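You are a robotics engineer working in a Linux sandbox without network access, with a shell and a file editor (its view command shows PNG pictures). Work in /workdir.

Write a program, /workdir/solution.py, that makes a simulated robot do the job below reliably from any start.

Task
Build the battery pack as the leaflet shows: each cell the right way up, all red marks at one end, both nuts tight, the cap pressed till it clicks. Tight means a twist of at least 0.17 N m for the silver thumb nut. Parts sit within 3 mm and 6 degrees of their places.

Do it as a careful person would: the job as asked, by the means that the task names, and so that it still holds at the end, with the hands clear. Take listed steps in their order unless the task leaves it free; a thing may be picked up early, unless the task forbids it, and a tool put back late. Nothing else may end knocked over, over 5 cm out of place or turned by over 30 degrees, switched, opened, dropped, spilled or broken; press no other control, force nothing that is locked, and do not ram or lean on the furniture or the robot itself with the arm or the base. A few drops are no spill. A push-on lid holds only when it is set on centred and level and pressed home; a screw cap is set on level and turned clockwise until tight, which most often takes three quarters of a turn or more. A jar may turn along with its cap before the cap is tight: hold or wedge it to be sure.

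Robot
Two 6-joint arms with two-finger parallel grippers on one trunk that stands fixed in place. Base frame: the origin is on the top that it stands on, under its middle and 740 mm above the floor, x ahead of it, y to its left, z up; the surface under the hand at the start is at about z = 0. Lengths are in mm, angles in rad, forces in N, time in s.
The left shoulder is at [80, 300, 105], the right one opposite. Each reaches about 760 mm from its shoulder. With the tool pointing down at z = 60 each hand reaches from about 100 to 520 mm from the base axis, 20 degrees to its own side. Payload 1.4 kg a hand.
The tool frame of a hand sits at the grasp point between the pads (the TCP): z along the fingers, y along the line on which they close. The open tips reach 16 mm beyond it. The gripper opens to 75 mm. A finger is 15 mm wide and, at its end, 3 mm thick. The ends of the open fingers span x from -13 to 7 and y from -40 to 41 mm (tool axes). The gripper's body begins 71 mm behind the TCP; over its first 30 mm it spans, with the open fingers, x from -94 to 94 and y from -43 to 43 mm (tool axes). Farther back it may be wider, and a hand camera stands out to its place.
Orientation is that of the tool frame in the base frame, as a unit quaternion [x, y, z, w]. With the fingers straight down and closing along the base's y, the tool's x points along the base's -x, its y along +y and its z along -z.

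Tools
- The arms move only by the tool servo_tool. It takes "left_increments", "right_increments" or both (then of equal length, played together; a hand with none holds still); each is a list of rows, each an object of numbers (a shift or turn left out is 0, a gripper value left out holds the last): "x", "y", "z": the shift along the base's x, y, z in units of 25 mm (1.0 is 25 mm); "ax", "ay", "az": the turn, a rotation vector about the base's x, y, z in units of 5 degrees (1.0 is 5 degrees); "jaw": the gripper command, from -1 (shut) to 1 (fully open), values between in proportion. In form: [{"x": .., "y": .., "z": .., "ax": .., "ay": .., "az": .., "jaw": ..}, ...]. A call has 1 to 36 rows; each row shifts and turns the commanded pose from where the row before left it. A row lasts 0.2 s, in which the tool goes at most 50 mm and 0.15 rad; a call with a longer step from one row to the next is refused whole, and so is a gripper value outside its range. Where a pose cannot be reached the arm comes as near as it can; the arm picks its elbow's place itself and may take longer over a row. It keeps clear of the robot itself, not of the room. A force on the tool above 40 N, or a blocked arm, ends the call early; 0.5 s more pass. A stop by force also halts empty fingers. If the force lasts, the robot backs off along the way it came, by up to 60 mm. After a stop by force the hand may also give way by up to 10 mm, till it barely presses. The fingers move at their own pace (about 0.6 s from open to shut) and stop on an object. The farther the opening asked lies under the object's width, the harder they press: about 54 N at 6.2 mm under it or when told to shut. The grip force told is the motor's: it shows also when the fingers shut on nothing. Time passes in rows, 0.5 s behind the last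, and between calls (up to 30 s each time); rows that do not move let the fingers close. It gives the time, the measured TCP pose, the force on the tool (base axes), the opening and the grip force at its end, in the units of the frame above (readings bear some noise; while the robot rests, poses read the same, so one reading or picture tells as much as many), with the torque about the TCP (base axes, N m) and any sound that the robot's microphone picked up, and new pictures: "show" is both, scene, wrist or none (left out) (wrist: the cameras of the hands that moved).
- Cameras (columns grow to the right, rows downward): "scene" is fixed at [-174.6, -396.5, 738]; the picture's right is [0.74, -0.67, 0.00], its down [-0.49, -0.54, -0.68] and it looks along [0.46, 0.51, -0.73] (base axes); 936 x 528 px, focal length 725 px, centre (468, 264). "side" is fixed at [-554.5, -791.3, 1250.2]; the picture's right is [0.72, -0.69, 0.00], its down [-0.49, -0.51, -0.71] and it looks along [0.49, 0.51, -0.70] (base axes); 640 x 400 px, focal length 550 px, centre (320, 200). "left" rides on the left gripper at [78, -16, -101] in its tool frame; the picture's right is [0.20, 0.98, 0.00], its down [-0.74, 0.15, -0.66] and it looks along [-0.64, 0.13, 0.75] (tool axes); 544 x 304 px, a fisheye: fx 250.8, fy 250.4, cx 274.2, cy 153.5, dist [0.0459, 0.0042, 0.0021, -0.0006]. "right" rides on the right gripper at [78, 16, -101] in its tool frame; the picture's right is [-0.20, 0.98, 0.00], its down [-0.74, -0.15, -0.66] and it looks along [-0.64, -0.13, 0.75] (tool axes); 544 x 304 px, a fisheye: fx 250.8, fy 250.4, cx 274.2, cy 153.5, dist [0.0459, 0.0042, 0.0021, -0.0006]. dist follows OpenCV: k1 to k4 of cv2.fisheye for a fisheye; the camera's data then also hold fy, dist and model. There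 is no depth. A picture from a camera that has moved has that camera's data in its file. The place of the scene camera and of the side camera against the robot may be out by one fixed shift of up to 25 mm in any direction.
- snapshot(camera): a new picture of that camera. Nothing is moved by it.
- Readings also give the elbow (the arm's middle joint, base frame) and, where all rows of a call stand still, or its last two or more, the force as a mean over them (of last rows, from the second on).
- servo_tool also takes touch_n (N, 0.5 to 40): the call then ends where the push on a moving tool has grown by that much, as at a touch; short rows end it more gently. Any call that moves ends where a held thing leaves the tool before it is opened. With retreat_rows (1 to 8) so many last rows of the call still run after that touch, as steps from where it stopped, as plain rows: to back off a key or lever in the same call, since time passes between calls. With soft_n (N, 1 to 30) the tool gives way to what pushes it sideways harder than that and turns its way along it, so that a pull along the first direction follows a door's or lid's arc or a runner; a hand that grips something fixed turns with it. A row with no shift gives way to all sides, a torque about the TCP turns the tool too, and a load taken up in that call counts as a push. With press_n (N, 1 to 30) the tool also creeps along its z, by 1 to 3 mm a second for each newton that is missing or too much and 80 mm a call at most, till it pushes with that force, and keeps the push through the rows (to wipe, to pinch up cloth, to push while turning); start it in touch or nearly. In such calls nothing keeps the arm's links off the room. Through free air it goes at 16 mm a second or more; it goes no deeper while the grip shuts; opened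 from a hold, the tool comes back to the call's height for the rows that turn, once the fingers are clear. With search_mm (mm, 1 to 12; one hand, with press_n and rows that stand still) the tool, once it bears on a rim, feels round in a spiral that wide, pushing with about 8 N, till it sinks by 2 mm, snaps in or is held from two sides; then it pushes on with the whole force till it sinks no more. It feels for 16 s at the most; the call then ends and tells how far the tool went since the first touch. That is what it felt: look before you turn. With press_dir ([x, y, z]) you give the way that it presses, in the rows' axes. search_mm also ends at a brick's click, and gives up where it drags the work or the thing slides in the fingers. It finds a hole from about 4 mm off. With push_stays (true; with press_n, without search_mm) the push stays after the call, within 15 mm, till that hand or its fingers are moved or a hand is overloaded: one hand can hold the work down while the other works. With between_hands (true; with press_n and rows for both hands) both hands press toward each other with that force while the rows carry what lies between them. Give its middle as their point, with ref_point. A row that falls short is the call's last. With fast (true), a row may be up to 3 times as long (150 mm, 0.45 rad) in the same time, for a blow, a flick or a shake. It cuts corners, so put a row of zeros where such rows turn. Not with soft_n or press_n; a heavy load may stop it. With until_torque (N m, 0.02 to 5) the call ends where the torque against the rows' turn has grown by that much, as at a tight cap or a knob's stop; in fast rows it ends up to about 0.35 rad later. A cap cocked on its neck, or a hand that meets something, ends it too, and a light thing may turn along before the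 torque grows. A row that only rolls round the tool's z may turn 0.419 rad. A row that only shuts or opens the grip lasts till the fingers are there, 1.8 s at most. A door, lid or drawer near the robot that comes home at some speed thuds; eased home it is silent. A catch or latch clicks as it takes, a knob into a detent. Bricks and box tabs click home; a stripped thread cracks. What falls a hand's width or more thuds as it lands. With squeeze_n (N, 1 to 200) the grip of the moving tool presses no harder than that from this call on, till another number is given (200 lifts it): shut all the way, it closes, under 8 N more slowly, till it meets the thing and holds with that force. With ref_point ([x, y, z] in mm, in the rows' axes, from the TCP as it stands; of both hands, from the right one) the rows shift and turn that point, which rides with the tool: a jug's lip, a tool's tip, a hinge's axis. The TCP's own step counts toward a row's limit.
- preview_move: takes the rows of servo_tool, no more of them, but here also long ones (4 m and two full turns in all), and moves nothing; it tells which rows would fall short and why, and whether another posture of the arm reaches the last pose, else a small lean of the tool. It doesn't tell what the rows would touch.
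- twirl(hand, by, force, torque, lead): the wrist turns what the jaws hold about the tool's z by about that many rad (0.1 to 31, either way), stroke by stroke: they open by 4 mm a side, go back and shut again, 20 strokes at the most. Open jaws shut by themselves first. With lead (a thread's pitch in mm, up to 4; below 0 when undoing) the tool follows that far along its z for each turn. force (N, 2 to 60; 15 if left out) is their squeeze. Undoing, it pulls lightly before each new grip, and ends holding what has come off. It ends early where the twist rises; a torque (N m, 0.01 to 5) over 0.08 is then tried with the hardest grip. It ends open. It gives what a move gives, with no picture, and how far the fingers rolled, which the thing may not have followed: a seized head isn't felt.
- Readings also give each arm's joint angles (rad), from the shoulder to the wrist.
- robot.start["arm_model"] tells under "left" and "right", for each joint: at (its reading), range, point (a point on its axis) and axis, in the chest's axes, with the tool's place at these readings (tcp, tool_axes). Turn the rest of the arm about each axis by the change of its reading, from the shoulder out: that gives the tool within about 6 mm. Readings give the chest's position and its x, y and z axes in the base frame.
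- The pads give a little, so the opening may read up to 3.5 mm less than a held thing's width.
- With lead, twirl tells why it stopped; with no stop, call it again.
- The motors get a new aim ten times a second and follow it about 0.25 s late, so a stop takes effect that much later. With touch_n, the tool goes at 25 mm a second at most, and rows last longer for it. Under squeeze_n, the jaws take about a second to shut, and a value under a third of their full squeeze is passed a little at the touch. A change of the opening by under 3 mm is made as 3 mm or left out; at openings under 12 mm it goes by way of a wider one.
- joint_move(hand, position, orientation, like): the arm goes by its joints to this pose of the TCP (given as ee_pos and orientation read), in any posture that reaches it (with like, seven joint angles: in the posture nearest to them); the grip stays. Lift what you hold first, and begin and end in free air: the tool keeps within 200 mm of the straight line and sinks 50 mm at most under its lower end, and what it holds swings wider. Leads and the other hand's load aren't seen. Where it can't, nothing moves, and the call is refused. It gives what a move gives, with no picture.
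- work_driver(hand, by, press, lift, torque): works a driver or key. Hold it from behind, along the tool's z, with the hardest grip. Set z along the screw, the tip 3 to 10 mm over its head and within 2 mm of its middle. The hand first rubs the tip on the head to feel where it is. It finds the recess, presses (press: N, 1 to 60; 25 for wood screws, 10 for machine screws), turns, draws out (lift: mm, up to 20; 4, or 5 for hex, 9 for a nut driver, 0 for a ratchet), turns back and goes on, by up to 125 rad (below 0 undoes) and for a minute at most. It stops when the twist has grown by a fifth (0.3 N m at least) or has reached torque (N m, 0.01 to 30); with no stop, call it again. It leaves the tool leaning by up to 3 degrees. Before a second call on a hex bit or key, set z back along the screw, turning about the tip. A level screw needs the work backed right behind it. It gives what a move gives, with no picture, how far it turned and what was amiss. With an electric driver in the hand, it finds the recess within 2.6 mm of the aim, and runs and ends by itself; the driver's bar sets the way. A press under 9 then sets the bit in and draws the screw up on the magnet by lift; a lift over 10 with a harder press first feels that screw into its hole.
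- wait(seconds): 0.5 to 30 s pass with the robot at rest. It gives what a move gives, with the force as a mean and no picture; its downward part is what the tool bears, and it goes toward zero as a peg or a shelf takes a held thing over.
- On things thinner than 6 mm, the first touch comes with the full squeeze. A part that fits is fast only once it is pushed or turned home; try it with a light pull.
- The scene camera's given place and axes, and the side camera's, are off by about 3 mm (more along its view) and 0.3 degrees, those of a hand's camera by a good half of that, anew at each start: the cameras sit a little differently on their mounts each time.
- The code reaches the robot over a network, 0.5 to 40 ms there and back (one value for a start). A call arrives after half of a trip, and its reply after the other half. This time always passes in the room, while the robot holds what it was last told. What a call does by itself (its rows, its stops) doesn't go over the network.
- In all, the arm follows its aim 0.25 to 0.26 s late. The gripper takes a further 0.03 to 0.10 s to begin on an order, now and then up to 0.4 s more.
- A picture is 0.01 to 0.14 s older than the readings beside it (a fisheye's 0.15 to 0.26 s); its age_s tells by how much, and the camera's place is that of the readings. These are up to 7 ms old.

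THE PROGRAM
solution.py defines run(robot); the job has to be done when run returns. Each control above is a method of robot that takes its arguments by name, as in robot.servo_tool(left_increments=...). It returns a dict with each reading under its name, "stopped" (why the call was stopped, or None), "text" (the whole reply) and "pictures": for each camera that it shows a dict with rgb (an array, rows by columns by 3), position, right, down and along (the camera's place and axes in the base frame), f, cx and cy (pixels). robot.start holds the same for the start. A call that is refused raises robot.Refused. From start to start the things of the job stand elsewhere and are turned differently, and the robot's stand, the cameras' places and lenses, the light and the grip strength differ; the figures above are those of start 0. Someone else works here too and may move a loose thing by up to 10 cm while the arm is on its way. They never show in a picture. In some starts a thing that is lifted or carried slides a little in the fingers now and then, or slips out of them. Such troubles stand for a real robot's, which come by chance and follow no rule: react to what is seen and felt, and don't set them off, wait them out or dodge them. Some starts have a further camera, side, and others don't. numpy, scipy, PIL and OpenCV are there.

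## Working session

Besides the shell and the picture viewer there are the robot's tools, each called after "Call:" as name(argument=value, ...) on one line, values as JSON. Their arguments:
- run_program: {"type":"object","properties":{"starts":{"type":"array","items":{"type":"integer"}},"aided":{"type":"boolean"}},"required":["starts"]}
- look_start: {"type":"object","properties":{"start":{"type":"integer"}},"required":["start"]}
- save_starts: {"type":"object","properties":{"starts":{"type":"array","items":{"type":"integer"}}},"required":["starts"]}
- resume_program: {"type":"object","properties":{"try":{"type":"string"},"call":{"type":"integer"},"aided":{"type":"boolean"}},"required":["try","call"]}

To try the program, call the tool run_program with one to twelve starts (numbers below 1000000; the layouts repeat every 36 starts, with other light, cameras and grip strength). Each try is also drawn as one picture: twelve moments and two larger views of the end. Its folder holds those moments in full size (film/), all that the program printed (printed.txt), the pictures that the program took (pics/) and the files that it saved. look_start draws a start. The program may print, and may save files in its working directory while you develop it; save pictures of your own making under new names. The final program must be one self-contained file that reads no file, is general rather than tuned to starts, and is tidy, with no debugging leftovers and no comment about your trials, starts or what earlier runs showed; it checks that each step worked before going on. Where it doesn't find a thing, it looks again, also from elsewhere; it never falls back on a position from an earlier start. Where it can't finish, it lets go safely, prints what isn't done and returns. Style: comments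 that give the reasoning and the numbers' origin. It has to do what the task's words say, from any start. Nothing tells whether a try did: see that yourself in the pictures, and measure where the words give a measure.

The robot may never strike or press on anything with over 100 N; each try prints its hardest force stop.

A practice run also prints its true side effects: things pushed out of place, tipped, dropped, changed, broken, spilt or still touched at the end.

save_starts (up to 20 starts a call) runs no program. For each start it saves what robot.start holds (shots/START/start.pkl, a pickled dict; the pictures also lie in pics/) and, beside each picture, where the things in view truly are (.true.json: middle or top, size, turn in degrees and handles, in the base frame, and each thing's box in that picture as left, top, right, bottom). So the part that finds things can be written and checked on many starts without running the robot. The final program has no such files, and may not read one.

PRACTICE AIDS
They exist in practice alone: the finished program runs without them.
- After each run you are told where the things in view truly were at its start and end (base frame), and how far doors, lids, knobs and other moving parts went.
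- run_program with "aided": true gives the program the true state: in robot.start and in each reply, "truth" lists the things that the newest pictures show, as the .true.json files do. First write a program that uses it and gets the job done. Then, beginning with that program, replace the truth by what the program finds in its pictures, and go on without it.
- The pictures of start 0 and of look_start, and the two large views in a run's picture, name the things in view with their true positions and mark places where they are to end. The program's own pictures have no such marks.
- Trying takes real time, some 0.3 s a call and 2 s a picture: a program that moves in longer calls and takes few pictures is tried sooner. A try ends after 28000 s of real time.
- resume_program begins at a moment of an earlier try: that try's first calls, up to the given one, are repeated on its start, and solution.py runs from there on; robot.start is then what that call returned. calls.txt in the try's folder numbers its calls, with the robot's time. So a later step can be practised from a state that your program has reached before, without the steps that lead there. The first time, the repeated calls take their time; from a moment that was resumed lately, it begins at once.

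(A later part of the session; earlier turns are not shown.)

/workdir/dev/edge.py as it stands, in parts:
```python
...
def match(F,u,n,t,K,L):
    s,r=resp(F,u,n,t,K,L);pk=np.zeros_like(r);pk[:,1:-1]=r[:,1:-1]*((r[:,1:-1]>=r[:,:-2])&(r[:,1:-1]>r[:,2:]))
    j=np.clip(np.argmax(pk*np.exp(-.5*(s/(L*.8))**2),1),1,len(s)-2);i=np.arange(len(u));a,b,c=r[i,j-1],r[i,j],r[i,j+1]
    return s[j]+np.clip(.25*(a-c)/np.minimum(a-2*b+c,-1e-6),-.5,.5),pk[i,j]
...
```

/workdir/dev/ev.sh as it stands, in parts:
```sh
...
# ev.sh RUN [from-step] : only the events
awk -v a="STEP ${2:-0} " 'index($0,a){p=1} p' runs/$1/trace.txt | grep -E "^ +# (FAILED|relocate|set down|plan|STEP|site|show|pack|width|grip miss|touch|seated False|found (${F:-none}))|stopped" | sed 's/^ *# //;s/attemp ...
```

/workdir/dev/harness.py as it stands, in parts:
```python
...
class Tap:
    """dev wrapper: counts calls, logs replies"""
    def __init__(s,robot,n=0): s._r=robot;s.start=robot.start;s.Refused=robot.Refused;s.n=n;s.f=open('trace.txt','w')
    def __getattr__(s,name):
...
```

```bash
cd /workdir && grep -B3 "slipped from" runs/0[34]*/trace.txt | grep -v "# fit" | cut -c1-210 | sed 's/attempt>//;s/runs\///;s/trace.txt//' | head -70; grep -h -A3 "STEP 20" runs/049_start87/trace.txt | head -1; awk 'index($0,"STEP 20 "){p=1} p' runs/049_start87/trace.txt | grep -E "# (hover|lower|touch|FAILED)" | head -60 | sed 's/ *# //' | tr '\n' ';'
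```

```text
037_start5/-830 t1149.5 fit>bring>fetch>take>shut>jaws n2  l[375.1, -44.1, 16.9] F[-2, 2, 2] w56.8  
037_start5/-   # width 56.8 of 58
037_start5/-831 t1151.4 fit>bring>fetch>take>withdraw>glide n4  l[374.4, -42.7, 56.7] F[0, -1, 1] w0.0 stopped in row 4 (left hand): the held thing left the tool; the commanded pose is now
037_start5/:   # FAILED the board slipped from the fingers
--
037_start9/-   # show [294. -11. 205.] [-0.2  0.9  0.3] 0.3
037_start9/-176 t295.4 fit>bring>hand_over>travel n16  r[254.7, 77.0, 115.8] F[1, 2, 1] w0.0 stopped in row 6 (right hand): the held thing left the tool; the commanded pose is now the meas
037_start9/:   # FAILED the cell slipped from the fingers
--
042_start13/-643 t883.5 fit>bring>fetch>take>shut>jaws n2  r[463.4, -143.3, 33.8] F[1, 0, 0] w57.1  
042_start13/-   # width 57.1 of 58
042_start13/-644 t885.3 fit>bring>fetch>take>withdraw>glide n4  r[461.9, -143.9, 72.5] F[0, 0, 0] w0.0 stopped in row 4 (right hand): the held thing left the tool; the commanded pose is no
042_start13/:   # FAILED the cover slipped from the fingers
--
043_start25/-174 t262.0 fit>bring>fetch>take>shut>jaws n2 {'squeeze_n': 200} l[202.8, 399.5, 35.4] F[-2, -1, 1] w16.8  
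043_start25/-   # width 16.8 of 18
043_start25/-175 t263.3 fit>bring>fetch>take>withdraw>glide n4  l[200.9, 398.7, 78.3] F[-1, -2, -2] w0.0 stopped in row 4 (left hand): the held thing left the tool; the commanded pose is n
043_start25/:   # FAILED the cell slipped from the fingers
--
043_start25/-   # show [360. 122. 230.] [ 0.  -1.   0.2] 0.32
043_start25/-219 t346.0 fit>bring>hand_over>travel n20  l[215.5, 397.0, 124.5] F[1, 1, 0] w0.0 stopped in row 5 (left hand): the held thing left the tool; the commanded pose is now the mea
043_start25/:   # FAILED the cell slipped from the fingers
--
043_start25/-269 t442.6 fit>bring>hand_over>take>close_in>settle n1  r[367.9, -81.4, 267.9] F[0, -1, 1] w32.0  
043_start25/-   # grip miss [-0.6  0.9  0.4]
043_start25/-270 t443.2 fit>bring>hand_over>take>shut>jaws n2 {'squeeze_n': 200} r[368.6, -82.4, 266.4] F[-2, 1, 3] w17.0 stopped in row 1 (left hand): the held thing left the tool; the co
043_start25/:   # FAILED the cell slipped from the fingers
--
043_start25/-353 t604.5 fit>bring>fetch>take>shut>jaws n2 {'squeeze_n': 200} l[248.0, 324.9, 34.7] F[0, 0, 1] w16.8  
043_start25/-   # width 16.8 of 18
043_start25/-354 t606.0 fit>bring>fetch>take>withdraw>glide n4  l[245.1, 325.0, 75.2] F[1, 1, -2] w0.0 stopped in row 4 (left hand): the held thing left the tool; the commanded pose is now
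043_start25/:   # FAILED the cell slipped from the fingers
--
043_start29/-162 t226.3 fit>bring>fetch>take>shut>jaws n2 {'squeeze_n': 200} l[187.1, 179.2, 31.0] F[0, 0, 1] w16.8  
043_start29/-   # width 16.8 of 18
043_start29/-163 t227.6 fit>bring>fetch>take>withdraw>glide n4  l[185.7, 178.8, 71.6] F[1, 1, -2] w0.0 stopped in row 4 (left hand): the held thing left the tool; the commanded pose is now
043_start29/:   # FAILED the cell slipped from the fingers
--
047_start73/-219 t327.5 fit>bring>fetch>take>shut>jaws n2 {'squeeze_n': 200} l[264.2, 205.5, 29.7] F[0, -1, 2] w16.8  
047_start73/-   # width 16.8 of 18
047_start73/-220 t328.9 fit>bring>fetch>take>withdraw>glide n4  l[262.7, 205.8, 67.5] F[0, 0, -1] w0.0 stopped in row 4 (left hand): the held thing left the tool; the commanded pose is now
047_start73/:   # FAILED the cell slipped from the fingers
--
049_start84/-360 t616.4 fit>bring>fetch>take>see>look n1 {'show': 'wrist'} r[280.3, -301.1, 63.3] F[0, -1, -1] w57.0  
049_start84/-361 t619.3 fit>insert>approach>travel n19  r[318.8, -240.6, 94.4] F[0, 1, -1] w0.0 stopped in row 7 (right hand): the held thing left the tool; the commanded pose is now the m
049_start84/:   # FAILED the frame slipped from the fingers
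--
049_start92/-458 t769.6 fit>bring>fetch>take>see>look n1 {'show': 'wrist'} r[323.5, -275.4, 64.4] F[-1, 0, -1] w57.2  
049_start92/-459 t773.3 fit>insert>approach>travel n21  r[344.2, -171.4, 100.4] F[1, 0, 0] w0.0 stopped in row 10 (right hand): the held thing left the tool; the commanded pose is now the 
049_start92/:   # FAILED the frame slipped from the fingers
--
049_start95/-599 t990.9 fit>bring>fetch>take>shut>jaws n2 {'squeeze_n': 200} l[169.5, 501.2, 18.6] F[0, 1, 0] w57.0  
049_start95/-   # width 57.0 of 58
049_start95/-600 t992.7 fit>bring>fetch>take>withdraw>glide n4  l[170.1, 501.4, 58.9] F[0, 0, 0] w0.0 stopped in row 4 (left hand): the held thing left the tool; the commanded pose is now 
049_start95/:   # FAILED the board slipped from the fingers
   # STEP 20 put in the nut at x 60, y 0 of the case
lower 99 [-2.1 -0.8  2. ];touch [-2.  -0.7 -0.4];hover [-0.3  0.1 -0.9];lower 99 [ 1.4 -2.   6.9];hover [-0.3  0.3  0.3];lower 99 [ 1.4 -0.9  4.1];hover [ 0.3 -0.2 -1.3];lower 99 [ 1.2 -0.9  4.7];hover [-0.   0.4  0.1];lower 99 [0.9 0.5 4.8];hover [ 0.1 -0.2 -0.8];lower 99 [ 1.4 -0.9  5.3];hover [-0.4  0.5 -0.5];lower 99 [1.3 1.2 3.8];hover [-0.9 -0.3  1. ];lower 99 [ 0.5 -1.   4.6];hover [-0.7 -0.6 -1.4];lower 99 [ 0.4 -0.5  4.7];hover [-0.9  0.6 -0.8];lower 99 [ 0.7 -1.2  4.9];hover [ 0.1  0.3 -1.1];lower 99 [ 0.9 -0.3  4.6];hover [-0.9  0.1  0.6];lower 99 [0.4 0.8 4.4];hover [-0.3 -0.5 -1.3];lower 99 [ 0.2 -0.9  4.8];hover [-0.8  0.6  0.7];lower 99 [-0.1  1.5  4.3];hover [-0.7 -0.  -0.9];lower 99 [-0.1 -0.4  4.8];hover [-0.6  0.2 -0.5];lower 99 [ 0.7 -0.3  4.5];hover [-0.7  0.9  0.5];lower 99 [0.2 0.1 4.9];hover [-0.5  0.7 -0.2];lower 99 [-0.   1.3  4.9];hover [-0.7 -0.2 -1.2];lower 99 [-0.3  0.4  4.2];hover [-1.4 -0.3 -0.8];lower 99 [-0.6 -0.1  4.4];hover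 [-1.6 -0.9 -0.4];lower 99 [-0.9 -1.1  4.5];hover [-1.5  0.8 -1.2];lower 99 [-0.4 -0.3  4.5];hover [-1.7  0.6 -1.1];lower 99 [-0.7  0.6  4.3];hover [-1.6 -0.2 -0.3];lower 99 [0.2 0.1 4.6];hover [-1.3  0.2 -0.9];lower 99 [-0.7 -0.1  4.5];FAILED the nut does not go in;lower 99 [-2.8  5.9  4.3];touch [-2.7  6.  -0.4];hover [-0.1 -0.3  0.6];lower 99 [ 1.3  0.3 -0.1];lower 98 [0.7 5.9 2. ];touch [ 0.2  5.9 -0.5];hover [0.  0.5 0.9];lower 100 [ 0.9  0.4 -2.5];
```

```bash
cd /workdir && cat build.py && cat src/10_geometry.py src/20_solids.py src/30_views.py
```

```text
import glob,sys,shutil
src=''.join(open(f).read().rstrip('\n')+'\n\n\n' for f in sorted(glob.glob('/workdir/src/*.py'))).rstrip('\n')+'\n'
open('/workdir/dev/lib.py','w').write(src)
if len(sys.argv)>1:
    if sys.argv[1]=='final': open('/workdir/solution.py','w').write(src)
    else: open('/workdir/solution.py','w').write(src+'\n\n'+''.join(open(f).read()+'\n' for f in sys.argv[1:]))
print(src.count('\n'),'lines')
import copy
import functools
import itertools

import cv2
import numpy as np
from scipy.spatial import ConvexHull
from scipy.spatial.transform import Rotation

RNG = np.random.default_rng(0)
DEG = np.pi / 180
HANDS = ("left", "right")
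SIDE = {"left": 1, "right": -1}
OTHER = {"left": "right", "right": "left"}


# ------------------------------------------------------------------ poses
# A pose is a 4 x 4 matrix, in mm. A twist is a shift and a rotation vector.

def rot(vector):
    return cv2.Rodrigues(np.asarray(vector, float))[0]


def rotvec(M):
    return Rotation.from_matrix(M[:3, :3]).as_rotvec()


def pose(R=np.eye(3), p=(0, 0, 0)):
    M = np.eye(4)
    M[:3, :3], M[:3, 3] = R, p
    return M


def shift(x=0, y=0, z=0):
    return pose(p=(x, y, z))


def turn(x=0, y=0, z=0):
    return pose(rot((x, y, z)))


def inv(M):
    return pose(M[:3, :3].T, -M[:3, :3].T @ M[:3, 3])


def carry(M, points):
    return np.asarray(points) @ M[:3, :3].T + M[:3, 3]


def exp(twist):
    return pose(rot(twist[3:]), twist[:3])


def log(M):
    return np.r_[M[:3, 3], rotvec(M)]


def skew(v):
    return np.array([[0, -v[2], v[1]], [v[2], 0, -v[0]], [-v[1], v[0], 0]])


def adjoint(M):
    """Takes a small twist in the axes of M to those that M is given in."""
    A = np.zeros((6, 6))
    A[:3, :3] = A[3:, 3:] = M[:3, :3]
    A[:3, 3:] = skew(M[:3, 3]) @ M[:3, :3]
    return A


def spread(*sigmas):
    """A twist's covariance from its scatter in mm and degrees."""
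    return np.diag((np.array(sigmas) * (1, 1, 1, DEG, DEG, DEG)) ** 2)


def spread_at(M, *sigmas):
    """The same for a scatter about another point and along its axes."""
    return adjoint(M) @ spread(*sigmas) @ adjoint(M).T


def blend(A, B, t):
    return pose(rot(t * rotvec(B @ inv(A))) @ A[:3, :3], A[:3, 3] + t * (B[:3, 3] - A[:3, 3]))


def unit(v):
    return v / (np.linalg.norm(v, axis=-1, keepdims=True) + 1e-12)


def heading(M):
    return np.arctan2(M[1, 0], M[0, 0])


def tilt(M):
    return np.arccos(np.clip(M[2, 2], -1, 1))


def grid(*axes):
    return np.stack(np.meshgrid(*axes, indexing="ij"), -1).reshape(-1, len(axes)).astype(float)


# -------------------------------------------------------------- kinematics
# Link lengths and joint ranges are those of robot.start["arm_model"]. The
# joints are base, shoulder, elbow, wrist pitch, wrist yaw and roll.

Q_LOW = np.array([-2.5, -1.536, -1.536, -1.536, -1.536, -2.06])
Q_HIGH = np.array([2.5, 2.06, 1.483, 1.536, 1.536, 2.06])
JOINT_AXIS = (2, 1, 1, 1, 2, 0)
LINK_SHIFT = ((0, 0, 0), (20, 0, 0), (0, 0, 264), (245, 0, 60), (74, 0, 0), (0, 0, 0))
TOOL = pose(rot((0, np.pi / 2, 0)), (166.3, 0, -44))
DOWN = turn(y=np.pi)


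def arm_base(hand):
    return np.array([60, 300 * SIDE[hand], 105.0])


def link_poses(q, hand):
    """The six links' poses and, last, the tool's."""
    M, out = pose(p=arm_base(hand)), []
    for angle, axis, step in zip(q, JOINT_AXIS, LINK_SHIFT):
        M = M @ pose(rot(np.eye(3)[axis] * angle), step)
        out.append(M)
    return out + [M @ TOOL]


def fk(q, hand):
    return link_poses(q, hand)[-1]


def ik(M, hand):
    """Joints for one tool pose or a stack of them, elbow up; NaN out of reach."""
    R = M[..., :3, :3]
    wrist = M[..., :3, 3] - R @ np.array([44, 0, 166.3]) - arm_base(hand)
    base = np.arctan2(wrist[..., 1], wrist[..., 0])
    c, s = np.cos(base), np.sin(base)
    ahead = c * R[..., 0, 2] + s * R[..., 1, 2]
    yaw = np.arcsin(np.clip(c * R[..., 1, 2] - s * R[..., 0, 2], -1, 1))
    pitch = (np.arctan2(-R[..., 2, 2], ahead) + np.pi / 2) % (2 * np.pi) - np.pi / 2
    u = np.hypot(wrist[..., 0], wrist[..., 1]) - 20 - 74 * np.cos(pitch)
    v = wrist[..., 2] + 74 * np.sin(pitch)
    upper, fore = 264, np.hypot(245, 60)
    cosine = (u * u + v * v - upper ** 2 - fore ** 2) / (2 * upper * fore)
    bend = np.arccos(np.where(np.abs(cosine) < 0.985, cosine, np.nan))
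    shoulder = np.arctan2(u, v) - np.arctan2(fore * np.sin(bend), upper + fore * np.cos(bend))
    elbow = bend - np.arctan2(245, 60)
    up = np.stack([c * np.sin(pitch), s * np.sin(pitch), np.cos(pitch)], -1)
    roll = np.arctan2((up * R[..., :, 1]).sum(-1), -(up * R[..., :, 0]).sum(-1))
    return np.stack([base, shoulder, elbow, pitch - shoulder - elbow, yaw, roll], -1)


def joint_room(q):
    """How far the nearest joint stop is, in rad; negative if there is no such posture."""
    return np.nan_to_num(np.minimum(q - Q_LOW, Q_HIGH - q).min(-1), nan=-1)


# The robot stops a hand that comes near its own arm. These balls (tool axes: x, y, z, radius), kept off the
# axes of upper arm and base, give that limit within about 10 mm, as preview_move tells it.
HAND_BALLS = np.array([(0, 40, -15, 60), (0, -40, -15, 60), (-45, 38, -65, 78), (-45, -38, -65, 78), (81, 0, -116, 68)])


def own_gap(M, q, hand):
    """How far the hand is from that limit, for one tool pose and its joints or stacks of them."""
    balls = HAND_BALLS[:, :3] @ np.swapaxes(M[..., :3, :3], -1, -2) + M[..., None, :3, 3] - arm_base(hand)
    out = np.stack([np.cos(q[..., :1]), np.sin(q[..., :1]), 0 * q[..., :1]], -1)
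    upper = np.sin(q[..., 1:2, None]) * out + np.cos(q[..., 1:2, None]) * (0, 0, 1)
    along = np.clip(((balls - 20 * out) * upper).sum(-1, keepdims=True), 0, 264)
    to_arm = np.linalg.norm(balls - 20 * out - along * upper, axis=-1)
    to_base = np.linalg.norm(balls - np.clip(balls, (0, 0, -76), 0), axis=-1) - 8
    return np.nan_to_num((np.minimum(to_arm, to_base) - HAND_BALLS[:, 3]).min(-1), nan=-99)


def joint_twists(q, hand):
    """The twist of the tool, in its own axes, for a unit turn of each joint."""
    *links, tool = link_poses(q, hand)
    return np.stack([adjoint(inv(tool) @ L)[:, 3 + axis] for L, axis in zip(links, JOINT_AXIS)], 1)


# Rough centres of mass (mm, link axes) and masses (kg): they only give the sag its shape.
LINK_MASSES = ((1, (0, 0, 132), 1.2), (2, (120, 0, 50), 1.0), (3, (55, 0, 30), 0.45),
               (4, (10, 0, 0), 0.4), (5, (85, 0, -10), 0.7))


def gravity_torques(q, hand):
    links, torque = link_poses(q, hand), np.zeros(6)
    for k, centre, mass in LINK_MASSES:
        at = carry(links[k], centre)
        for j in range(1, k + 1):
            arm, axis = at - links[j][:3, 3], links[j][:3, JOINT_AXIS[j]]
            torque[j] += 0.00981 * mass * (arm[0] * axis[1] - arm[1] * axis[0])
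    return torque


def read_pose(reply, hand):
    return pose(Rotation.from_quat(reply[hand + "_orientation"]).as_matrix(), reply[hand + "_ee_pos"])

# ------------------------------------------------------------------ solids

class Solid:
    """A convex body: it blocks sight lines and is kept clear of."""

    def __init__(self, corners):
        self.corners = np.asarray(corners, float)
        self.planes = np.unique(ConvexHull(self.corners).equations.round(6), axis=0)
        self.centre = (self.corners.min(0) + self.corners.max(0)) / 2
        self.radius = np.linalg.norm(self.corners - self.centre, axis=1).max()

    def distance(self, points):
        """Negative inside; outside, a lower bound on the distance."""
        return (points @ self.planes[:, :3].T + self.planes[:, 3]).max(-1)

    def blocks(self, eye, points, grow=0.0):
        a = self.planes[:, :3] @ eye + self.planes[:, 3] - grow
        b = points @ self.planes[:, :3].T + self.planes[:, 3] - grow
        t = a / np.where(np.abs(a - b) < 1e-9, 1e-9, a - b)
        enter = np.where((a > 0) & (b <= 0), t, 0).max(1)
        leave = np.where((a <= 0) & (b > 0), t, 1).min(1)
        return (enter < leave) & ~((a > 0) & (b > 0)).any(1)

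    def skin(self, step):
        """Points all over the surface, about a step apart."""
        out = []
        for a, b, c in self.corners[ConvexHull(self.corners).simplices]:
            n = int(max(np.linalg.norm(b - a), np.linalg.norm(c - a), np.linalg.norm(c - b)) / step) + 1
            w = grid(range(n + 1), range(n + 1)) / n
            w = w[w.sum(1) < 1.001]
            out.append(a + w[:, :1] * (b - a) + w[:, 1:] * (c - a))
        out = np.concatenate(out)
        return out[np.unique(np.round(out / (0.8 * step)), axis=0, return_index=True)[1]]


def cuboid(xs, ys, zs):
    return Solid(grid(xs, ys, zs))


def prism(x, y, r, zs, sides=10):
    angles = np.arange(sides) * 2 * np.pi / sides
    return Solid([(x + r * np.cos(a), y + r * np.sin(a), z) for a in angles for z in zs])


def hidden(eye, points, bodies, grow=0.0):
    """Which points the bodies, pairs of a pose and a solid, hide from the eye."""
    out = np.zeros(len(points), bool)
    rays = points - eye
    for M, solid in bodies:
        to = carry(M, solid.centre) - eye
        along = np.clip(rays @ to / (rays * rays).sum(1), 0, 1)
        near = ~out & (np.linalg.norm(along[:, None] * rays - to, axis=1) < solid.radius + grow + 1)
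        if near.any():
            back = inv(M)
            out[near] = solid.blocks(carry(back, eye), carry(back, points[near]), grow)
    return out


# Cuts through a finger as the cameras show it: z, least x, greatest x and thickness, in tool axes.
TIP = 16
FINGER_CUTS = ((TIP, -9, 6, 3), (0, -22, 6, 6), (-20, -42, 4, 13), (-40, -72, 2, 25), (-58, -94, 0, 28))
FINGERS = [(side, Solid([(x, side * y, z) for z, *xs, thick in cuts for x in xs for y in (0, thick)]))
           for side in (1, -1) for cuts in zip(FINGER_CUTS, FINGER_CUTS[1:])]
HAND_BODY = [cuboid((-90, -3), (-45, 45), (-110, -60)), prism(-44, 0, 32, (-175, -110)),
             cuboid((-20, 75), (-22, 22), (-126, -98))]
CAMERA_BOX = {hand: cuboid((66, 104), np.array([-22, 22]) - 16 * SIDE[hand], (-126, -82)) for hand in HANDS}
# Boxes round the links, by link number and in link axes.
ARM_BODY = ((0, cuboid((-40, 54), (-44, 44), (-105, 36))), (1, cuboid((-36, 36), (-42, 42), (-30, 300))),
            (2, cuboid((-35, 275), (-36, 36), (-30, 92))), (3, cuboid((-30, 105), (-40, 40), (-35, 75))))


def hand_solids(hand, width, camera=True):
    """Poses in tool axes and solids of a gripper opened to this width."""
    body = HAND_BODY + [CAMERA_BOX[hand]] if camera else HAND_BODY[:2]
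    return [(shift(y=side * width / 2), s) for side, s in FINGERS] + [(np.eye(4), s) for s in body]


def arm_solids(q, hand, width, camera=True):
    links = link_poses(q, hand)
    return ([(links[k], s) for k, s in ARM_BODY]
            + [(links[-1] @ M, s) for M, s in hand_solids(hand, width, camera)])
# ---------------------------------------------------------------- pictures

def ramp(x, zero, one):
    return np.clip((x - zero) / (one - zero), 0, 1)


def hues(low, high, saturation):
    """How far a colour lies in a band of hues (degrees) and is strong enough."""
    def grade(h, s, v):
        off = np.abs((h - (low + high) / 2 + 180) % 360 - 180) - (high - low) / 2
        return ramp(off, 6, 0) * ramp(s, saturation - 0.2, saturation) * ramp(s * v, 0.06, 0.14)
    return grade


def greys(low, high):
    def grade(h, s, v):
        return ramp(s * v, 0.22 + 0.1 * v, 0.1 + 0.1 * v) * ramp(v, low - 0.2, low) * ramp(v, high + 0.2, high)
    return grade


# Graded 0 to 1 from hue, saturation and value, with the bare table at value 1. The bands are wide,
# as the cameras differ and a bright one washes the colours out.
COLOURS = {
    "any": lambda h, s, v: np.ones_like(v),
    "red": hues(-18, 7, 0.45), "orange": hues(12, 34, 0.62), "copper": hues(10, 28, 0.55), "brass": hues(25, 60, 0.55),
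    "yellow": hues(43, 62, 0.72), "green": hues(115, 155, 0.35), "teal": hues(165, 195, 0.42),
    "blue": hues(208, 238, 0.42), "wood": hues(26, 46, 0.32),
    "black": greys(0, 0.5), "dark": greys(0, 0.9), "pale": greys(0.55, 9), "white": greys(1.2, 9),
    "table": lambda h, s, v: ramp(s, 0.2, 0.12) * ramp(v, 0.62, 0.72) * ramp(v, 1.35, 1.25),
    "light": lambda h, s, v: v * (1 - s), "bright": lambda h, s, v: v,
}
COLOUR_NAMES = list(COLOURS)


def sample(image, uv, method=cv2.INTER_LINEAR):
    flat = np.nan_to_num(uv).astype(np.float32).reshape(-1, 2)
    count = len(flat)
    flat = np.pad(flat, ((0, -count % 1024), (0, 0))).reshape(-1, 1024, 2)
    out = cv2.remap(image, flat, None, method, borderMode=cv2.BORDER_REPLICATE)
    return out.reshape((-1,) + image.shape[2:])[:count].reshape(uv.shape[:-1] + image.shape[2:])


def read_joints(reply, hand):
    """The joint readings are rounded and the pose is noisy; together they are better than either."""
    raw, side = reply[hand + "_joint angles"], SIDE[hand]
    q = np.array([-side * raw[0], raw[1], raw[3] - np.pi / 2, raw[4], side * (raw[5] - np.pi / 2), -side * raw[6]])
    J = joint_twists(q, hand)[:3]
    miss = carry(inv(fk(q, hand)), reply[hand + "_ee_pos"])
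    return q + J.T @ np.linalg.solve(J @ J.T + np.eye(3) * (0.25 / (0.04 * DEG)) ** 2, miss)


def camera_mount(reply, hand):
    picture = reply["pictures"][hand]
    u, _, vt = np.linalg.svd(np.array([picture[k] for k in ("right", "down", "along")]).T)
    return inv(read_pose(reply, hand)) @ pose(u @ vt, picture["position"])


class View:
    """A picture of a hand's fisheye camera, with the readings that go with it."""

    def __init__(self, reply, hand):
        picture = reply["pictures"][hand]
        self.hand, self.rgb = hand, np.ascontiguousarray(picture["rgb"])
        self.focal = np.array([picture["f"], picture["fy"]])
        self.centre = np.array([picture["cx"], picture["cy"]])
        self.dist = np.asarray(picture["dist"])
        self.size = np.array(self.rgb.shape[1::-1])
        self.joints = {h: read_joints(reply, h) for h in HANDS}
        self.widths = {h: reply[h + "_gripper_width"] for h in HANDS}
        self.camera = self.robot = self.white = self.unhidden = None

    def radius(self, angle):
        a, k = angle * angle, self.dist
        return angle * (1 + a * (k[0] + a * (k[1] + a * (k[2] + a * k[3]))))

    def pixels(self, local):
        r = np.hypot(local[..., 0], local[..., 1]) + 1e-9
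        return self.centre + self.focal * local[..., :2] * (self.radius(np.arctan2(r, local[..., 2])) / r)[..., None]

    def project(self, points):
        return self.pixels(carry(inv(self.camera), points))

    def rays(self, uv):
        """Unit sight lines in the camera's axes."""
        xy = (uv - self.centre) / self.focal
        r = np.linalg.norm(xy, axis=-1) + 1e-9
        table = np.linspace(0, 1.5, 300)
        angle = np.interp(r, self.radius(table), table)
        return np.concatenate([xy * (np.sin(angle) / r)[..., None], np.cos(angle)[..., None]], -1)

    def ground(self, uv, z=0.0):
        """Where sight lines meet a level plane; far off for those that do not."""
        rays, eye = self.rays(uv) @ self.camera[:3, :3].T, self.camera[:3, 3]
        return eye + rays * ((eye[2] - z) / np.maximum(-rays[..., 2:], 0.02))

    def inside(self, uv, border=3):
        """The lens leaves the picture's corners black, beyond 66 degrees."""
        return (((uv > border) & (uv < self.size - 1 - border)).all(-1)
                & (np.linalg.norm((uv - self.centre) / self.focal, axis=-1) < 1.15))

    def free(self):
        """Per pixel, 1 where the robot does not stand in the picture."""
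        if self.unhidden is None:
            w, h = self.size // 4
            uv = grid(np.arange(h) * 4 + 1.5, np.arange(w) * 4 + 1.5)[:, ::-1]
            far = carry(self.camera, 900 * self.rays(uv))
            clear = self.inside(uv, 0) & ~hidden(self.camera[:3, 3], far, self.robot, 2.5)
            self.unhidden = clear.reshape(h, w).astype(np.float32)
        return cv2.resize(self.unhidden, tuple(self.size))

    def dazzled(self):
        """Whether the camera is so bright that the table and white things look alike."""
        return self.white.max() > 215

    def balanced(self, gamma=1.0):
        """Colours scaled so that the bare table reads 1, 1, 1."""
        return cv2.LUT(self.rgb, np.float32((np.arange(256)[:, None, None] / self.white) ** gamma))

    @functools.lru_cache(maxsize=4)
    def linear(self):
        """Blur mixes light, so edges lie in their true places once the gamma of 2.2 is undone."""
        return self.balanced(2.2)

    @functools.lru_cache(maxsize=4)
    def hsv(self):
        return cv2.split(cv2.cvtColor(cv2.GaussianBlur(self.balanced(), (0, 0), 0.6), cv2.COLOR_RGB2HSV))

    @functools.lru_cache(maxsize=20)
    def colour(self, name):
        return COLOURS[name](*self.hsv()).astype(np.float32)


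def table_colour(views):
    """The commonest greyish colour on the table in front of the robot."""
    found = []
    for view in views:
        points = np.c_[grid(np.arange(100, 460, 8), np.arange(-450, 600, 8)), np.zeros(45 * 132)]
        uv = view.project(points)
        found.append(sample(view.rgb, uv[view.inside(uv) & (sample(view.free(), uv) > 0.99)]))
    found = np.concatenate(found).astype(float)
    found = found[(found.min(1) > 0.72 * found.max(1)) & (found.min(1) > 45)]
    level = np.median(found.mean(1))
    return np.median(found[np.abs(found.mean(1) / level - 1) < 0.15], axis=0)
```

```bash
cd /workdir && cat src/35_shapes.py src/40_fit.py; grep -n "note(\|keep(" src/*.py | cut -c1-90
```

```text
# ------------------------------------------------------------------ shapes

EX, EY, EZ = np.eye(3)
FLAT = np.zeros(3)


class Shape:
    """A part as the edges that a camera can see of it, and as solids.

    An edge sample has a place, a tangent, the way into its own face, that face's normal and the
    normal of the face beyond it, the colours on its two sides and which side is lighter (if known).
    """

    def __init__(self):
        self.samples, self.tubes, self.solids, self.raised = [], [], [], []

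    def edge(self, at, tangent, inward, normal, beyond, colour, outside="any", lighter=0, crease=True,
             window=(0, 0, 0, 0)):
        self.samples.append(np.r_[at, tangent, inward, normal, beyond, COLOUR_NAMES.index(colour),
                                  COLOUR_NAMES.index(outside), lighter, crease, window])

    def line(self, a, b, step, trim, *rest, **more):
        a, b = np.asarray(a, float), np.asarray(b, float)
        length = np.linalg.norm(b - a)
        count = max(2, int((length - 2 * trim) / step) + 1)
        for t in np.linspace(trim, length - trim, count) if length > 2 * trim + 1 else ():
            self.edge(a + t * unit(b - a), unit(b - a), *rest, **more)

    def box(self, xs, ys, zs, colour, step=7, trim=2.0, lighter=0, raised=False, crease=True):
        solid = cuboid(xs, ys, zs)
        (self.raised if raised else self.solids).append(solid)
        ends, axes = np.array([xs, ys, zs], float), np.eye(3)
        for face, other, run in itertools.permutations(range(3)):
            for i, j in itertools.product((0, 1), repeat=2):
                a, b = np.zeros(3), np.zeros(3)
                a[face] = b[face] = ends[face, i]
                a[other] = b[other] = ends[other, j]
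                a[run], b[run] = ends[run]
                beyond = axes[other] * (2 * j - 1)
                self.line(a, b, step, trim, -beyond, axes[face] * (2 * i - 1), beyond, colour,
                          lighter=lighter, crease=crease and face == 2)

    def patch(self, xs, ys, z, colour, outside, step=4, lighter=0):
        for x, sign in zip(xs, (1, -1)):
            self.line((x, ys[0], z), (x, ys[1], z), step, 2, sign * EX, EZ, FLAT, colour, outside, lighter)
        for y, sign in zip(ys, (1, -1)):
            self.line((xs[0], y, z), (xs[1], y, z), step, 2, sign * EY, EZ, FLAT, colour, outside, lighter)

    @staticmethod
    def ring(x, y, z, r, count):
        for angle in (np.arange(count) + 0.5) * 2 * np.pi / count:
            out = np.array([np.cos(angle), np.sin(angle), 0])
            yield np.array([x, y, z]) + r * out, np.cross(EZ, out), out

    def spot(self, x, y, z, r, colour, outside, count=8, lighter=0, up=1):
        for at, tangent, out in self.ring(x, y, z, r, count):
            self.edge(at, tangent, -out, up * EZ, FLAT, colour, outside, lighter)

    def bore(self, x, y, zs, r, colour, count=12, lighter=1):
        """A hole right through: the near rim and, through it, the far wall's end."""
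        for near, far, up in ((zs[1], zs[0], EZ), (zs[0], zs[1], -EZ)):
            for at, tangent, out in self.ring(x, y, near, r, count):
                self.edge(at, tangent, out, up, -out, colour, lighter=lighter, crease=False)
                self.edge(at + (far - near) * EZ, tangent, up, -out, -up, colour, lighter=lighter,
                          crease=False, window=(x, y, near, r - 0.7))

    def cylinder(self, x, y, zs, r, colour, count=16, ends=(True, True), step=6, lighter=0, raised=False):
        (self.raised if raised else self.solids).append(prism(x, y, r, zs))
        self.tubes += [(x, y, z, r, COLOUR_NAMES.index(colour), lighter)
                       for z in np.linspace(zs[0] + 2, zs[1] - 2, max(2, int((zs[1] - zs[0]) / step)))]
        for z, up, shown in zip(zs, (-EZ, EZ), ends):
            for at, tangent, out in self.ring(x, y, z, r, count) if shown else ():
                self.edge(at, tangent, -out, up, out, colour, lighter=lighter)
                self.edge(at, tangent, -up, out, up, colour, lighter=lighter, crease=False)

    def done(self):
        self.samples, self.tubes = np.array(self.samples), np.array(self.tubes).reshape(-1, 6)
        self.solids += self.raised
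        self.skin = np.concatenate([s.skin(4) for s in self.solids])
        self.corners = np.concatenate([s.corners for s in self.solids])
        return self

    def facing(self, eye):
        """The samples that face an eye given in the part's axes, with the cylinders' outlines."""
        s = self.samples.copy()
        sight = unit(eye - s[:, :3])
        crease = (sight * s[:, 12:15]).sum(1) > 0.03
        keep = ((sight * s[:, 9:12]).sum(1) > 0.03) & (~crease | (s[:, 18] > 0))
        s[crease, 16], s[crease, 17] = s[crease, 15], 0
        through = s[:, :2] + sight[:, :2] * ((s[:, 21] - s[:, 2]) / (sight[:, 2] + 1e-9))[:, None]
        keep &= (s[:, 22] == 0) | (np.linalg.norm(through - s[:, 19:21], axis=1) < s[:, 22])
        out, t = [s[keep]], self.tubes
        to = np.c_[eye[:2] - t[:, :2], np.zeros(len(t))]
        lean = (t[:, 3] / np.linalg.norm(to, axis=1))[:, None]
        for side in (1, -1):
            radial = unit(to) * lean + side * np.cross(EZ, unit(to)) * np.sqrt(np.abs(1 - lean ** 2))
            rows = np.zeros((len(t), s.shape[1]))
            rows[:, :3], rows[:, 5], rows[:, 6:9] = t[:, :3] + t[:, 3:4] * radial, 1, -radial
            rows[:, 15], rows[:, 17] = t[:, 4], t[:, 5]
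            # Seen nearly end on, a glossy side mirrors what is behind it and shows no outline.
            out.append(rows[np.linalg.norm(to, axis=1) > 0.45 * np.abs(eye[2] - t[:, 2]) + t[:, 3]])
        s = np.concatenate(out)
        lifted = s[:, :3] + 1.5 * unit(eye - s[:, :3])
        return s[~hidden(eye, lifted, [(np.eye(4), solid) for solid in self.raised], -0.6)]


# The sizes below were measured in the hand cameras' pictures. A part's origin is the middle of its
# underside (a cell's: its middle, with the red end up) and the red marks lie toward -x.
LONG, WIDE = (-70, 70), (-29, 29)
CELL_HOLES = [(x, y) for x in (-36, -12, 12, 36) for y in (-12, 12)]
STUDS = (-60, 60)
CASE_TOP, SLEEVE_TOP, STUD_TOP, SLOT_Y = 30, 62, 103, 25.4
CELL_RADIUS, CELL_HALF, PLUG_X = 9, 32.5, -12


def red_marks(shape, z, outside):
    for ys in ((13.5, 23.5), (-23.5, -13.5)):
        shape.patch((-68, -52), ys, z, "red", outside, step=3)


def case_shape():
    s = Shape()
    s.box(LONG, WIDE, (0, CASE_TOP), "dark", trim=6)
    red_marks(s, CASE_TOP, "dark")
    for x, y in CELL_HOLES:
        for at, tangent, out in s.ring(x, y, CASE_TOP, 9.5, 12):
            s.edge(at, tangent, out, EZ, FLAT, "dark", lighter=1)
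    for x in STUDS:
        s.cylinder(x, 0, (CASE_TOP, SLEEVE_TOP), 5.5, "dark", ends=(False, False), raised=True)
        s.cylinder(x, 0, (SLEEVE_TOP, STUD_TOP), 3, "any", count=8, ends=(False, True), raised=True)
    return s.done()


def cell_shape():
    s = Shape()
    s.cylinder(0, 0, (-CELL_HALF, 19.5), CELL_RADIUS, "teal", ends=(False, False), step=4)
    for at, tangent, out in s.ring(0, 0, -CELL_HALF, CELL_RADIUS, 16):
        s.edge(at, tangent, EZ, out, -EZ, "teal", crease=False)
    s.spot(0, 0, -CELL_HALF, 6.7, "any", "any", count=14, up=-1)
    s.cylinder(0, 0, (19.5, 32), CELL_RADIUS, "red", ends=(False, True), step=3)
    for at, tangent, out in s.ring(0, 0, 19.5, CELL_RADIUS, 16):
        s.edge(at, tangent, EZ, out, FLAT, "red", "teal")
    s.spot(0, 0, CELL_HALF, 4, "any", "red", count=10)
    return s.done()


def panel_shape():
    s = Shape()
    s.box((-45, 45), (-1, 1), (0, 50), "yellow", step=4, crease=False)
    return s.done()


def frame_shape():
    s = Shape()
    s.box(LONG, WIDE, (0, 5.3), "pale", trim=6, lighter=1)
    for x, y in CELL_HOLES:
        s.bore(x, y, (0, 5.3), 9.5, "pale")
    for x in STUDS:
        s.bore(x, 0, (0, 5.3), 3.3, "pale", count=10)
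    return s.done()


def board_shape():
    s = Shape()
    s.box(LONG, WIDE, (0, 3.5), "green", step=5, trim=5, crease=False)
    red_marks(s, 3.5, "green")
    for x in STUDS:
        s.bore(x, 0, (0, 3.5), 3.3, "green", count=10, lighter=0)
    for x in (-30, -18, -6, 6):
        s.patch((x - 4.5, x + 4.5), (5.7, 16.3), 5, "dark", "green", step=3)
    s.patch((24, 36), (-2, 10), 5, "dark", "green", step=3)
    return s.done()


def cover_shape():
    s = Shape()
    s.box(LONG, WIDE, (0, 9), "dark", step=5, trim=6, raised=True)
    red_marks(s, 9, "dark")
    for x in STUDS:
        s.spot(x, 0, 9, 3.2, "dark", "dark", count=10, lighter=-1)
    s.box((PLUG_X - 7.8, PLUG_X + 7.8), (-3.8, 3.8), (9, 17.5), "brass", step=2.5, raised=True)
    return s.done()


def plate_shape(colour, half):
    s = Shape()
    s.box((-half, half), (-22.5, 22.5), (0, 2.2), "copper", step=4, trim=3, raised=True, crease=False)
    s.box((2.5 - half, half - 2.5), (-16.7, 16.7), (2.2, 11.8), colour, step=4, raised=True)
    s.spot(0, 0, 12, 3.7, "brass", colour)
    return s.done()


def nut_shape():
    s = Shape()
    s.cylinder(0, 0, (2, 12), 12.3, "any", count=28, step=3)      # it mirrors, so it may look dark too
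    for z, up in ((0, -1), (12, 1)):
        s.spot(0, 0, z, 3.2, "any", "any", count=12, lighter=-1, up=up)
    return s.done()


def cap_shape():
    s = Shape()
    s.box((-10.7, 10.7), (-6.5, 6.5), (0, 13.7), "orange", step=2.5)
    return s.done()


SHAPES = {"case": case_shape(), "cell": cell_shape(), "panel": panel_shape(), "frame": frame_shape(),
          "board": board_shape(), "cover": cover_shape(), "red plate": plate_shape("red", 10),
          "black plate": plate_shape("dark", 10), "blue plate": plate_shape("blue", 22),
          "nut": nut_shape(), "cap": cap_shape()}
SLABS = ("frame", "board", "cover")


@functools.lru_cache
def stacked(*places):
    """The case with slabs in their places. Fitted alone, a slab's edge may be taken for that of the next."""
    s = copy.copy(SHAPES["case"])
    for place in sorted(places, key=lambda p: p.seat):
        more = SHAPES[place.kind].samples.copy()
        more[:, (2, 21)] += place.seat
        s.samples = np.r_[s.samples, more]
        s.raised = s.raised + [Solid(solid.corners + place.seat * EZ) for solid in SHAPES[place.kind].solids]
        if place.kind == "cover":       # the board's edge is as dark as the cover's, so no seam shows
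            s.samples = s.samples[np.abs(s.samples[:, 2] - place.seat - 1) > 1.2]
            s.samples[s.samples[:, 15] == COLOUR_NAMES.index("green"), 15] = COLOUR_NAMES.index("any")
    return s
# ------------------------------------------------------ fitting to pictures

STEP = 0.5          # px between the samples of a profile across an edge
RACK = cuboid((-50, 50), (-50, 50), (0, 18))        # hides the foot of a standing cell or panel
GREY_IDS = [COLOUR_NAMES.index(name) for name in ("any", "dark", "pale")]


class Trace:
    """A shape's visible edges in one view, each with the picture's edges that lie across it."""

    def __init__(self, view, shape, M, blockers):
        eye = view.camera[:3, 3]
        s = shape.facing(carry(inv(M), eye))
        self.view, self.possible = view, len(s)
        at = carry(M, s[:, :3])
        keep = view.inside(view.project(at)) & (carry(inv(view.camera), at)[:, 2] > 10)
        s, at = s[keep], at[keep]
        at = at + 2 * unit(eye - at)
        self.s = s[~hidden(eye, at, view.robot, 1.5) & ~hidden(eye, at, blockers, 0.3)]

    def lay(self, M):
        """Pixel, inward normal and the change across the edge for a twist of the part."""
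        at, local = self.s[:, :3], inv(self.view.camera) @ M
        self.uv = self.view.pixels(carry(local, at))
        moves = np.stack([self.view.pixels(carry(local, at + 0.01 * e)) - self.uv for e in np.eye(3)], -1) / 0.01
        self.tangent = unit(np.einsum("nij,nj->ni", moves, self.s[:, 3:6]))
        normal = self.tangent[:, ::-1] * (-1, 1)
        across = np.einsum("ni,nij->nj", normal, moves)
        sign = np.sign((across * self.s[:, 6:9]).sum(1))[:, None]
        self.normal, across = normal * sign, across * sign
        self.J = np.c_[across, np.cross(at, across)]

    def scan(self, reach):
        """Offsets across each edge, and there the merit and exact place of any edge in the picture."""
        offsets = np.arange(-reach - 2, reach + 2.01, STEP)
        uv = self.uv[:, None] + offsets[:, None] * self.normal[:, None]
        light = sum(sample(self.view.linear(), uv + t * self.tangent[:, None]) for t in (-1, 0, 1)) / 3

        def part(a, k):
            return a[:, 4 + k:a.shape[1] - 4 + k]

        slope = np.linalg.norm(part(light, 2) + part(light, 1) - part(light, -1) - part(light, -2), axis=2)
        contrast = part(light, 3) ** 0.4545 - part(light, -3) ** 0.4545
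        merit = ramp(np.linalg.norm(contrast, axis=2), 0.06, 0.22)
        lighter = self.s[:, 17:18]
        merit *= (lighter == 0) | (lighter * contrast[..., 2] > 0)
        inner, outer = self.s[:, 15].astype(int), self.s[:, 16].astype(int)
        for k in set(inner) | set(outer):
            rows = (inner == k) | (outer == k)
            grade = sample(self.view.colour(COLOUR_NAMES[k]), uv[rows])
            within, without = part(grade, 4), part(grade, -4)
            own, beyond = (inner[rows] == k)[:, None], (outer[rows] == k)[:, None]
            # A coloured face must end at its outline; of a grey one that cannot be told.
            ends = own & (outer[rows] == 0)[:, None] & (k not in GREY_IDS)
            merit[rows] *= (np.where(own, np.minimum(1, 1.5 * within), 1)
                            * np.where(beyond, np.minimum(1, 0.2 + 1.5 * without), 1)
                            * np.where(ends, 1 - 0.8 * without, 1))
        before, after = np.roll(slope, 1, 1), np.roll(slope, -1, 1)
        peak = (slope >= before) & (slope > after)
        peak[:, [0, -1]] = False
        exact = offsets[4:-4] + STEP * np.clip(0.5 * (before - after) / (before - 2 * slope + after - 1e-9), -1, 1)
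        return merit * peak, exact


class Fit:
    """A part's pose as pictures show it, near a guess whose twist has the covariance `prior`."""

    def __init__(self, views, shape, guess, prior, blockers=(), blur=1.0):
        self.pose, self.information = guess, np.zeros((6, 6))
        self.quality = self.count = self.shown = 0
        if shape in (SHAPES["cell"], SHAPES["panel"]) and tilt(guess) < 0.5:
            blockers = list(blockers) + [(shift(*guess[:2, 3]), RACK)]
        self.traces = [t for t in (Trace(v, shape, guess, blockers) for v in views) if len(t.s) >= 6]
        if not self.traces:
            return
        spread = prior
        for _ in range(2):
            spread = self.search(spread, guess, prior)
        self.traces = [t for t in (Trace(v, shape, self.pose, blockers) for v in views) if len(t.s) >= 6]
        for width in (1.5, 0.9) if self.traces else ():
            self.polish(guess, prior, width * blur)

    def lay(self):
        for trace in self.traces:
            trace.lay(self.pose)
        return np.concatenate([trace.J for trace in self.traces])

    def search(self, spread, guess, prior):
        """Draws twists at random, keeps those that put the most edges on edges, and narrows in."""
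        J = self.lay()
        reach = int(np.clip(3 * np.sqrt(np.mean((J @ spread * J).sum(1))), 4, 26))
        peaks = np.concatenate([t.scan(reach)[0] for t in self.traces]).astype(np.float32)
        rows = RNG.permutation(len(J))[:260]
        J, peaks, start = J[rows], peaks[rows], log(inv(guess) @ self.pose)
        mean, cov, penalty = np.zeros(6), spread, np.linalg.inv(prior)
        for _ in range(5):
            width = max(0.8, 0.3 * np.sqrt(np.mean((J @ cov * J).sum(1))))
            soft = cv2.GaussianBlur(peaks, (0, 0), width / STEP, sigmaY=0.01) * (width / STEP * 2.5)
            soft = np.pad(np.minimum(soft, 1), ((0, 0), (1, 1)))
            twists = mean + RNG.standard_normal((500, 6)) @ np.linalg.cholesky(cov + 1e-12 * np.eye(6)).T
            twists[0] = mean
            index = np.clip(np.rint((twists @ J.T + reach) / STEP).astype(int) + 1, 0, soft.shape[1] - 1)
            total = twists + start
            score = soft[np.arange(len(J)), index].mean(1) - 0.004 * (total @ penalty * total).sum(1)
            best = twists[np.argsort(-score)[:25]]
            mean, cov = best[:12].mean(0), 0.8 * np.cov(best.T) + 0.2 * cov
        self.pose = self.pose @ exp(mean)
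        return 0.85 * cov + 0.15 * spread

    def polish(self, guess, prior, width):
        J = self.lay()
        merit, exact = (np.concatenate(a) for a in zip(*(t.scan(4) for t in self.traces)))
        pick = np.arange(len(J)), (merit * np.exp(-0.5 * (exact / (1.5 * width)) ** 2)).argmax(1)
        merit, offset = merit[pick], exact[pick]
        start, twist, penalty = log(inv(guess) @ self.pose), np.zeros(6), np.linalg.inv(prior)
        for _ in range(5):
            miss = offset - J @ twist
            weight = merit / (1 + (2 * miss / width) ** 2)
            # Neighbouring samples err alike, so each counts as if it were good to a pixel only.
            self.information = (J.T * weight) @ J
            twist = np.linalg.solve(self.information + penalty, (J.T * weight) @ offset - penalty @ start)
        self.pose = self.pose @ exp(twist)
        self.offset, self.weight = offset - J @ twist, weight
        self.count, self.shown = len(J), len(J) / sum(t.possible for t in self.traces)
        self.quality = float(np.mean(merit * (np.abs(self.offset) < 1.2 * width)))
src/70_scene.py:130:        note('pack', round(best[0], 2), None if best[1] is None else l
src/70_scene.py:146:                    note('found', kind, M[:3, 3].round(), round(headin
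src/85_handle.py:60:        note('grip miss', np.round(log(inv(goal(0)) @ self.belief.wher
src/85_handle.py:98:        note('show', fk(q, giver)[:3, 3].round(), up.round(1), round(b
src/85_handle.py:128:        note('width', width, 'of', grip.width)
src/85_handle.py:153:        note('lower', z, self.miss(self.held(hand), place.pose(z))[:3
src/85_handle.py:198:                note('touch', self.miss(thing, place.pose(place.entry
src/85_handle.py:222:            note('hover', self.miss(thing, place.pose(hover))[:3].rou
src/85_handle.py:247:        note('seated', shown, miss[:3].round(1), (miss[3:] / DEG).rou
src/87_table.py:41:        note('relocate', thing.kind, best[1], round(best[0], 2), best[2
src/87_table.py:72:            note('shove', (spot - M)[:3, 3].round())
src/87_table.py:83:        note('set down', M[:3, 3], round(heading(M) / DEG))
src/87_table.py:88:        note('height', belief.where(thing)[2, 3].round(1))
src/87_table.py:141:                note('site', round(now, 1), len(prices) and round(tota
src/87_table.py:202:            note('plan', place.kind, hand, round(cost, 2), 'pitch', ro
src/88_fasten.py:53:        note('span', round(low / DEG), round(high / DEG))
src/88_fasten.py:70:                note('stroke', round((before - angle_now()) / DEG), st
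src/88_fasten.py:84:        note('nut', nut.pose[:3, 3].round(1), tight)
src/88_fasten.py:118:            note('press', self.miss(self.held(hand), place.pose(93)).
src/90_job.py:49:                note('FAILED', failure)
```

```bash
cd /workdir && cat > build.py <<'E'
import glob,sys,re
src=''.join(open(f).read().strip('\n')+'\n\n\n' for f in sorted(glob.glob('/workdir/src/*.py'))).rstrip('\n')+'\n'
open('/workdir/dev/lib.py','w').write(src)
final=''.join(l for l in src.splitlines(True) if not re.match(r'\s*note\(',l) and '#DEV' not in l)
open('/workdir/dev/final.py','w').write(final)
if len(sys.argv)>1:
    if sys.argv[1]=='final': open('/workdir/solution.py','w').write(final)
    else: open('/workdir/solution.py','w').write(src+'\n\n'+''.join(open(f).read()+'\n' for f in sys.argv[1:]))
print(final.count('\n'),'lines')
E
python3 build.py; cat > dev/dead.py <<'E'
import ast,collections,re
s=open('/workdir/dev/final.py').read();T=ast.parse(s)
loads=collections.Counter();stores=collections.Counter()
for n in ast.walk(T):
    if isinstance(n,ast.Name): (loads if isinstance(n.ctx,ast.Load) else stores)[n.id]+=1
    elif isinstance(n,ast.Attribute): (loads if isinstance(n.ctx,ast.Load) else stores)[n.attr]+=1
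    elif isinstance(n,(ast.FunctionDef,ast.ClassDef)): stores[n.name]+=1
print('never read',[k for k in stores if not loads[k]])
for f in ast.walk(T):
    if isinstance(f,ast.FunctionDef):
        L={n.id for n in ast.walk(f) if isinstance(n,ast.Name) and isinstance(n.ctx,ast.Load)}
        S={n.id for n in ast.walk(f) if isinstance(n,ast.Name) and isinstance(n.ctx,ast.Store)}|{a.arg for a in f.args.args}
        u=S-L-{'_','self'}
        if u: print(f.name,u)
print('long',[(i+1,len(l)) for i,l in enumerate(s.splitlines()) if len(l)>120])
for c in re.findall(r'"(\w+)": (?:hues|greys|lambda)',s): 
    if s.count(f'"{c}"')<2: print('colour',c)
E
./py dev/dead.py; grep -n "\.ground(\|\.shown\|\.offset\|\.weight\|possible" dev/*.py | grep -v "lib.py\|final.py" | cut -c1-120 | head
```

```text
2606 lines
never read ['__call__', '_']
grade {'h'}
fetch {'cost'}
long [(1157, 124), (1213, 123), (1464, 129), (1756, 124), (1772, 122), (1780, 122), (1828, 121), (2220, 124), (2347, 121), (2393, 122)]
colour white
dev/dims.py:26:        sc.append(f.weight.mean())
dev/draw.py:21:        w=f.weight[o+j];cv2.circle(im,tuple(np.round(((u+.5)*k-.5)*8).astype(int).tolist()),8,(0,255,0) i
```

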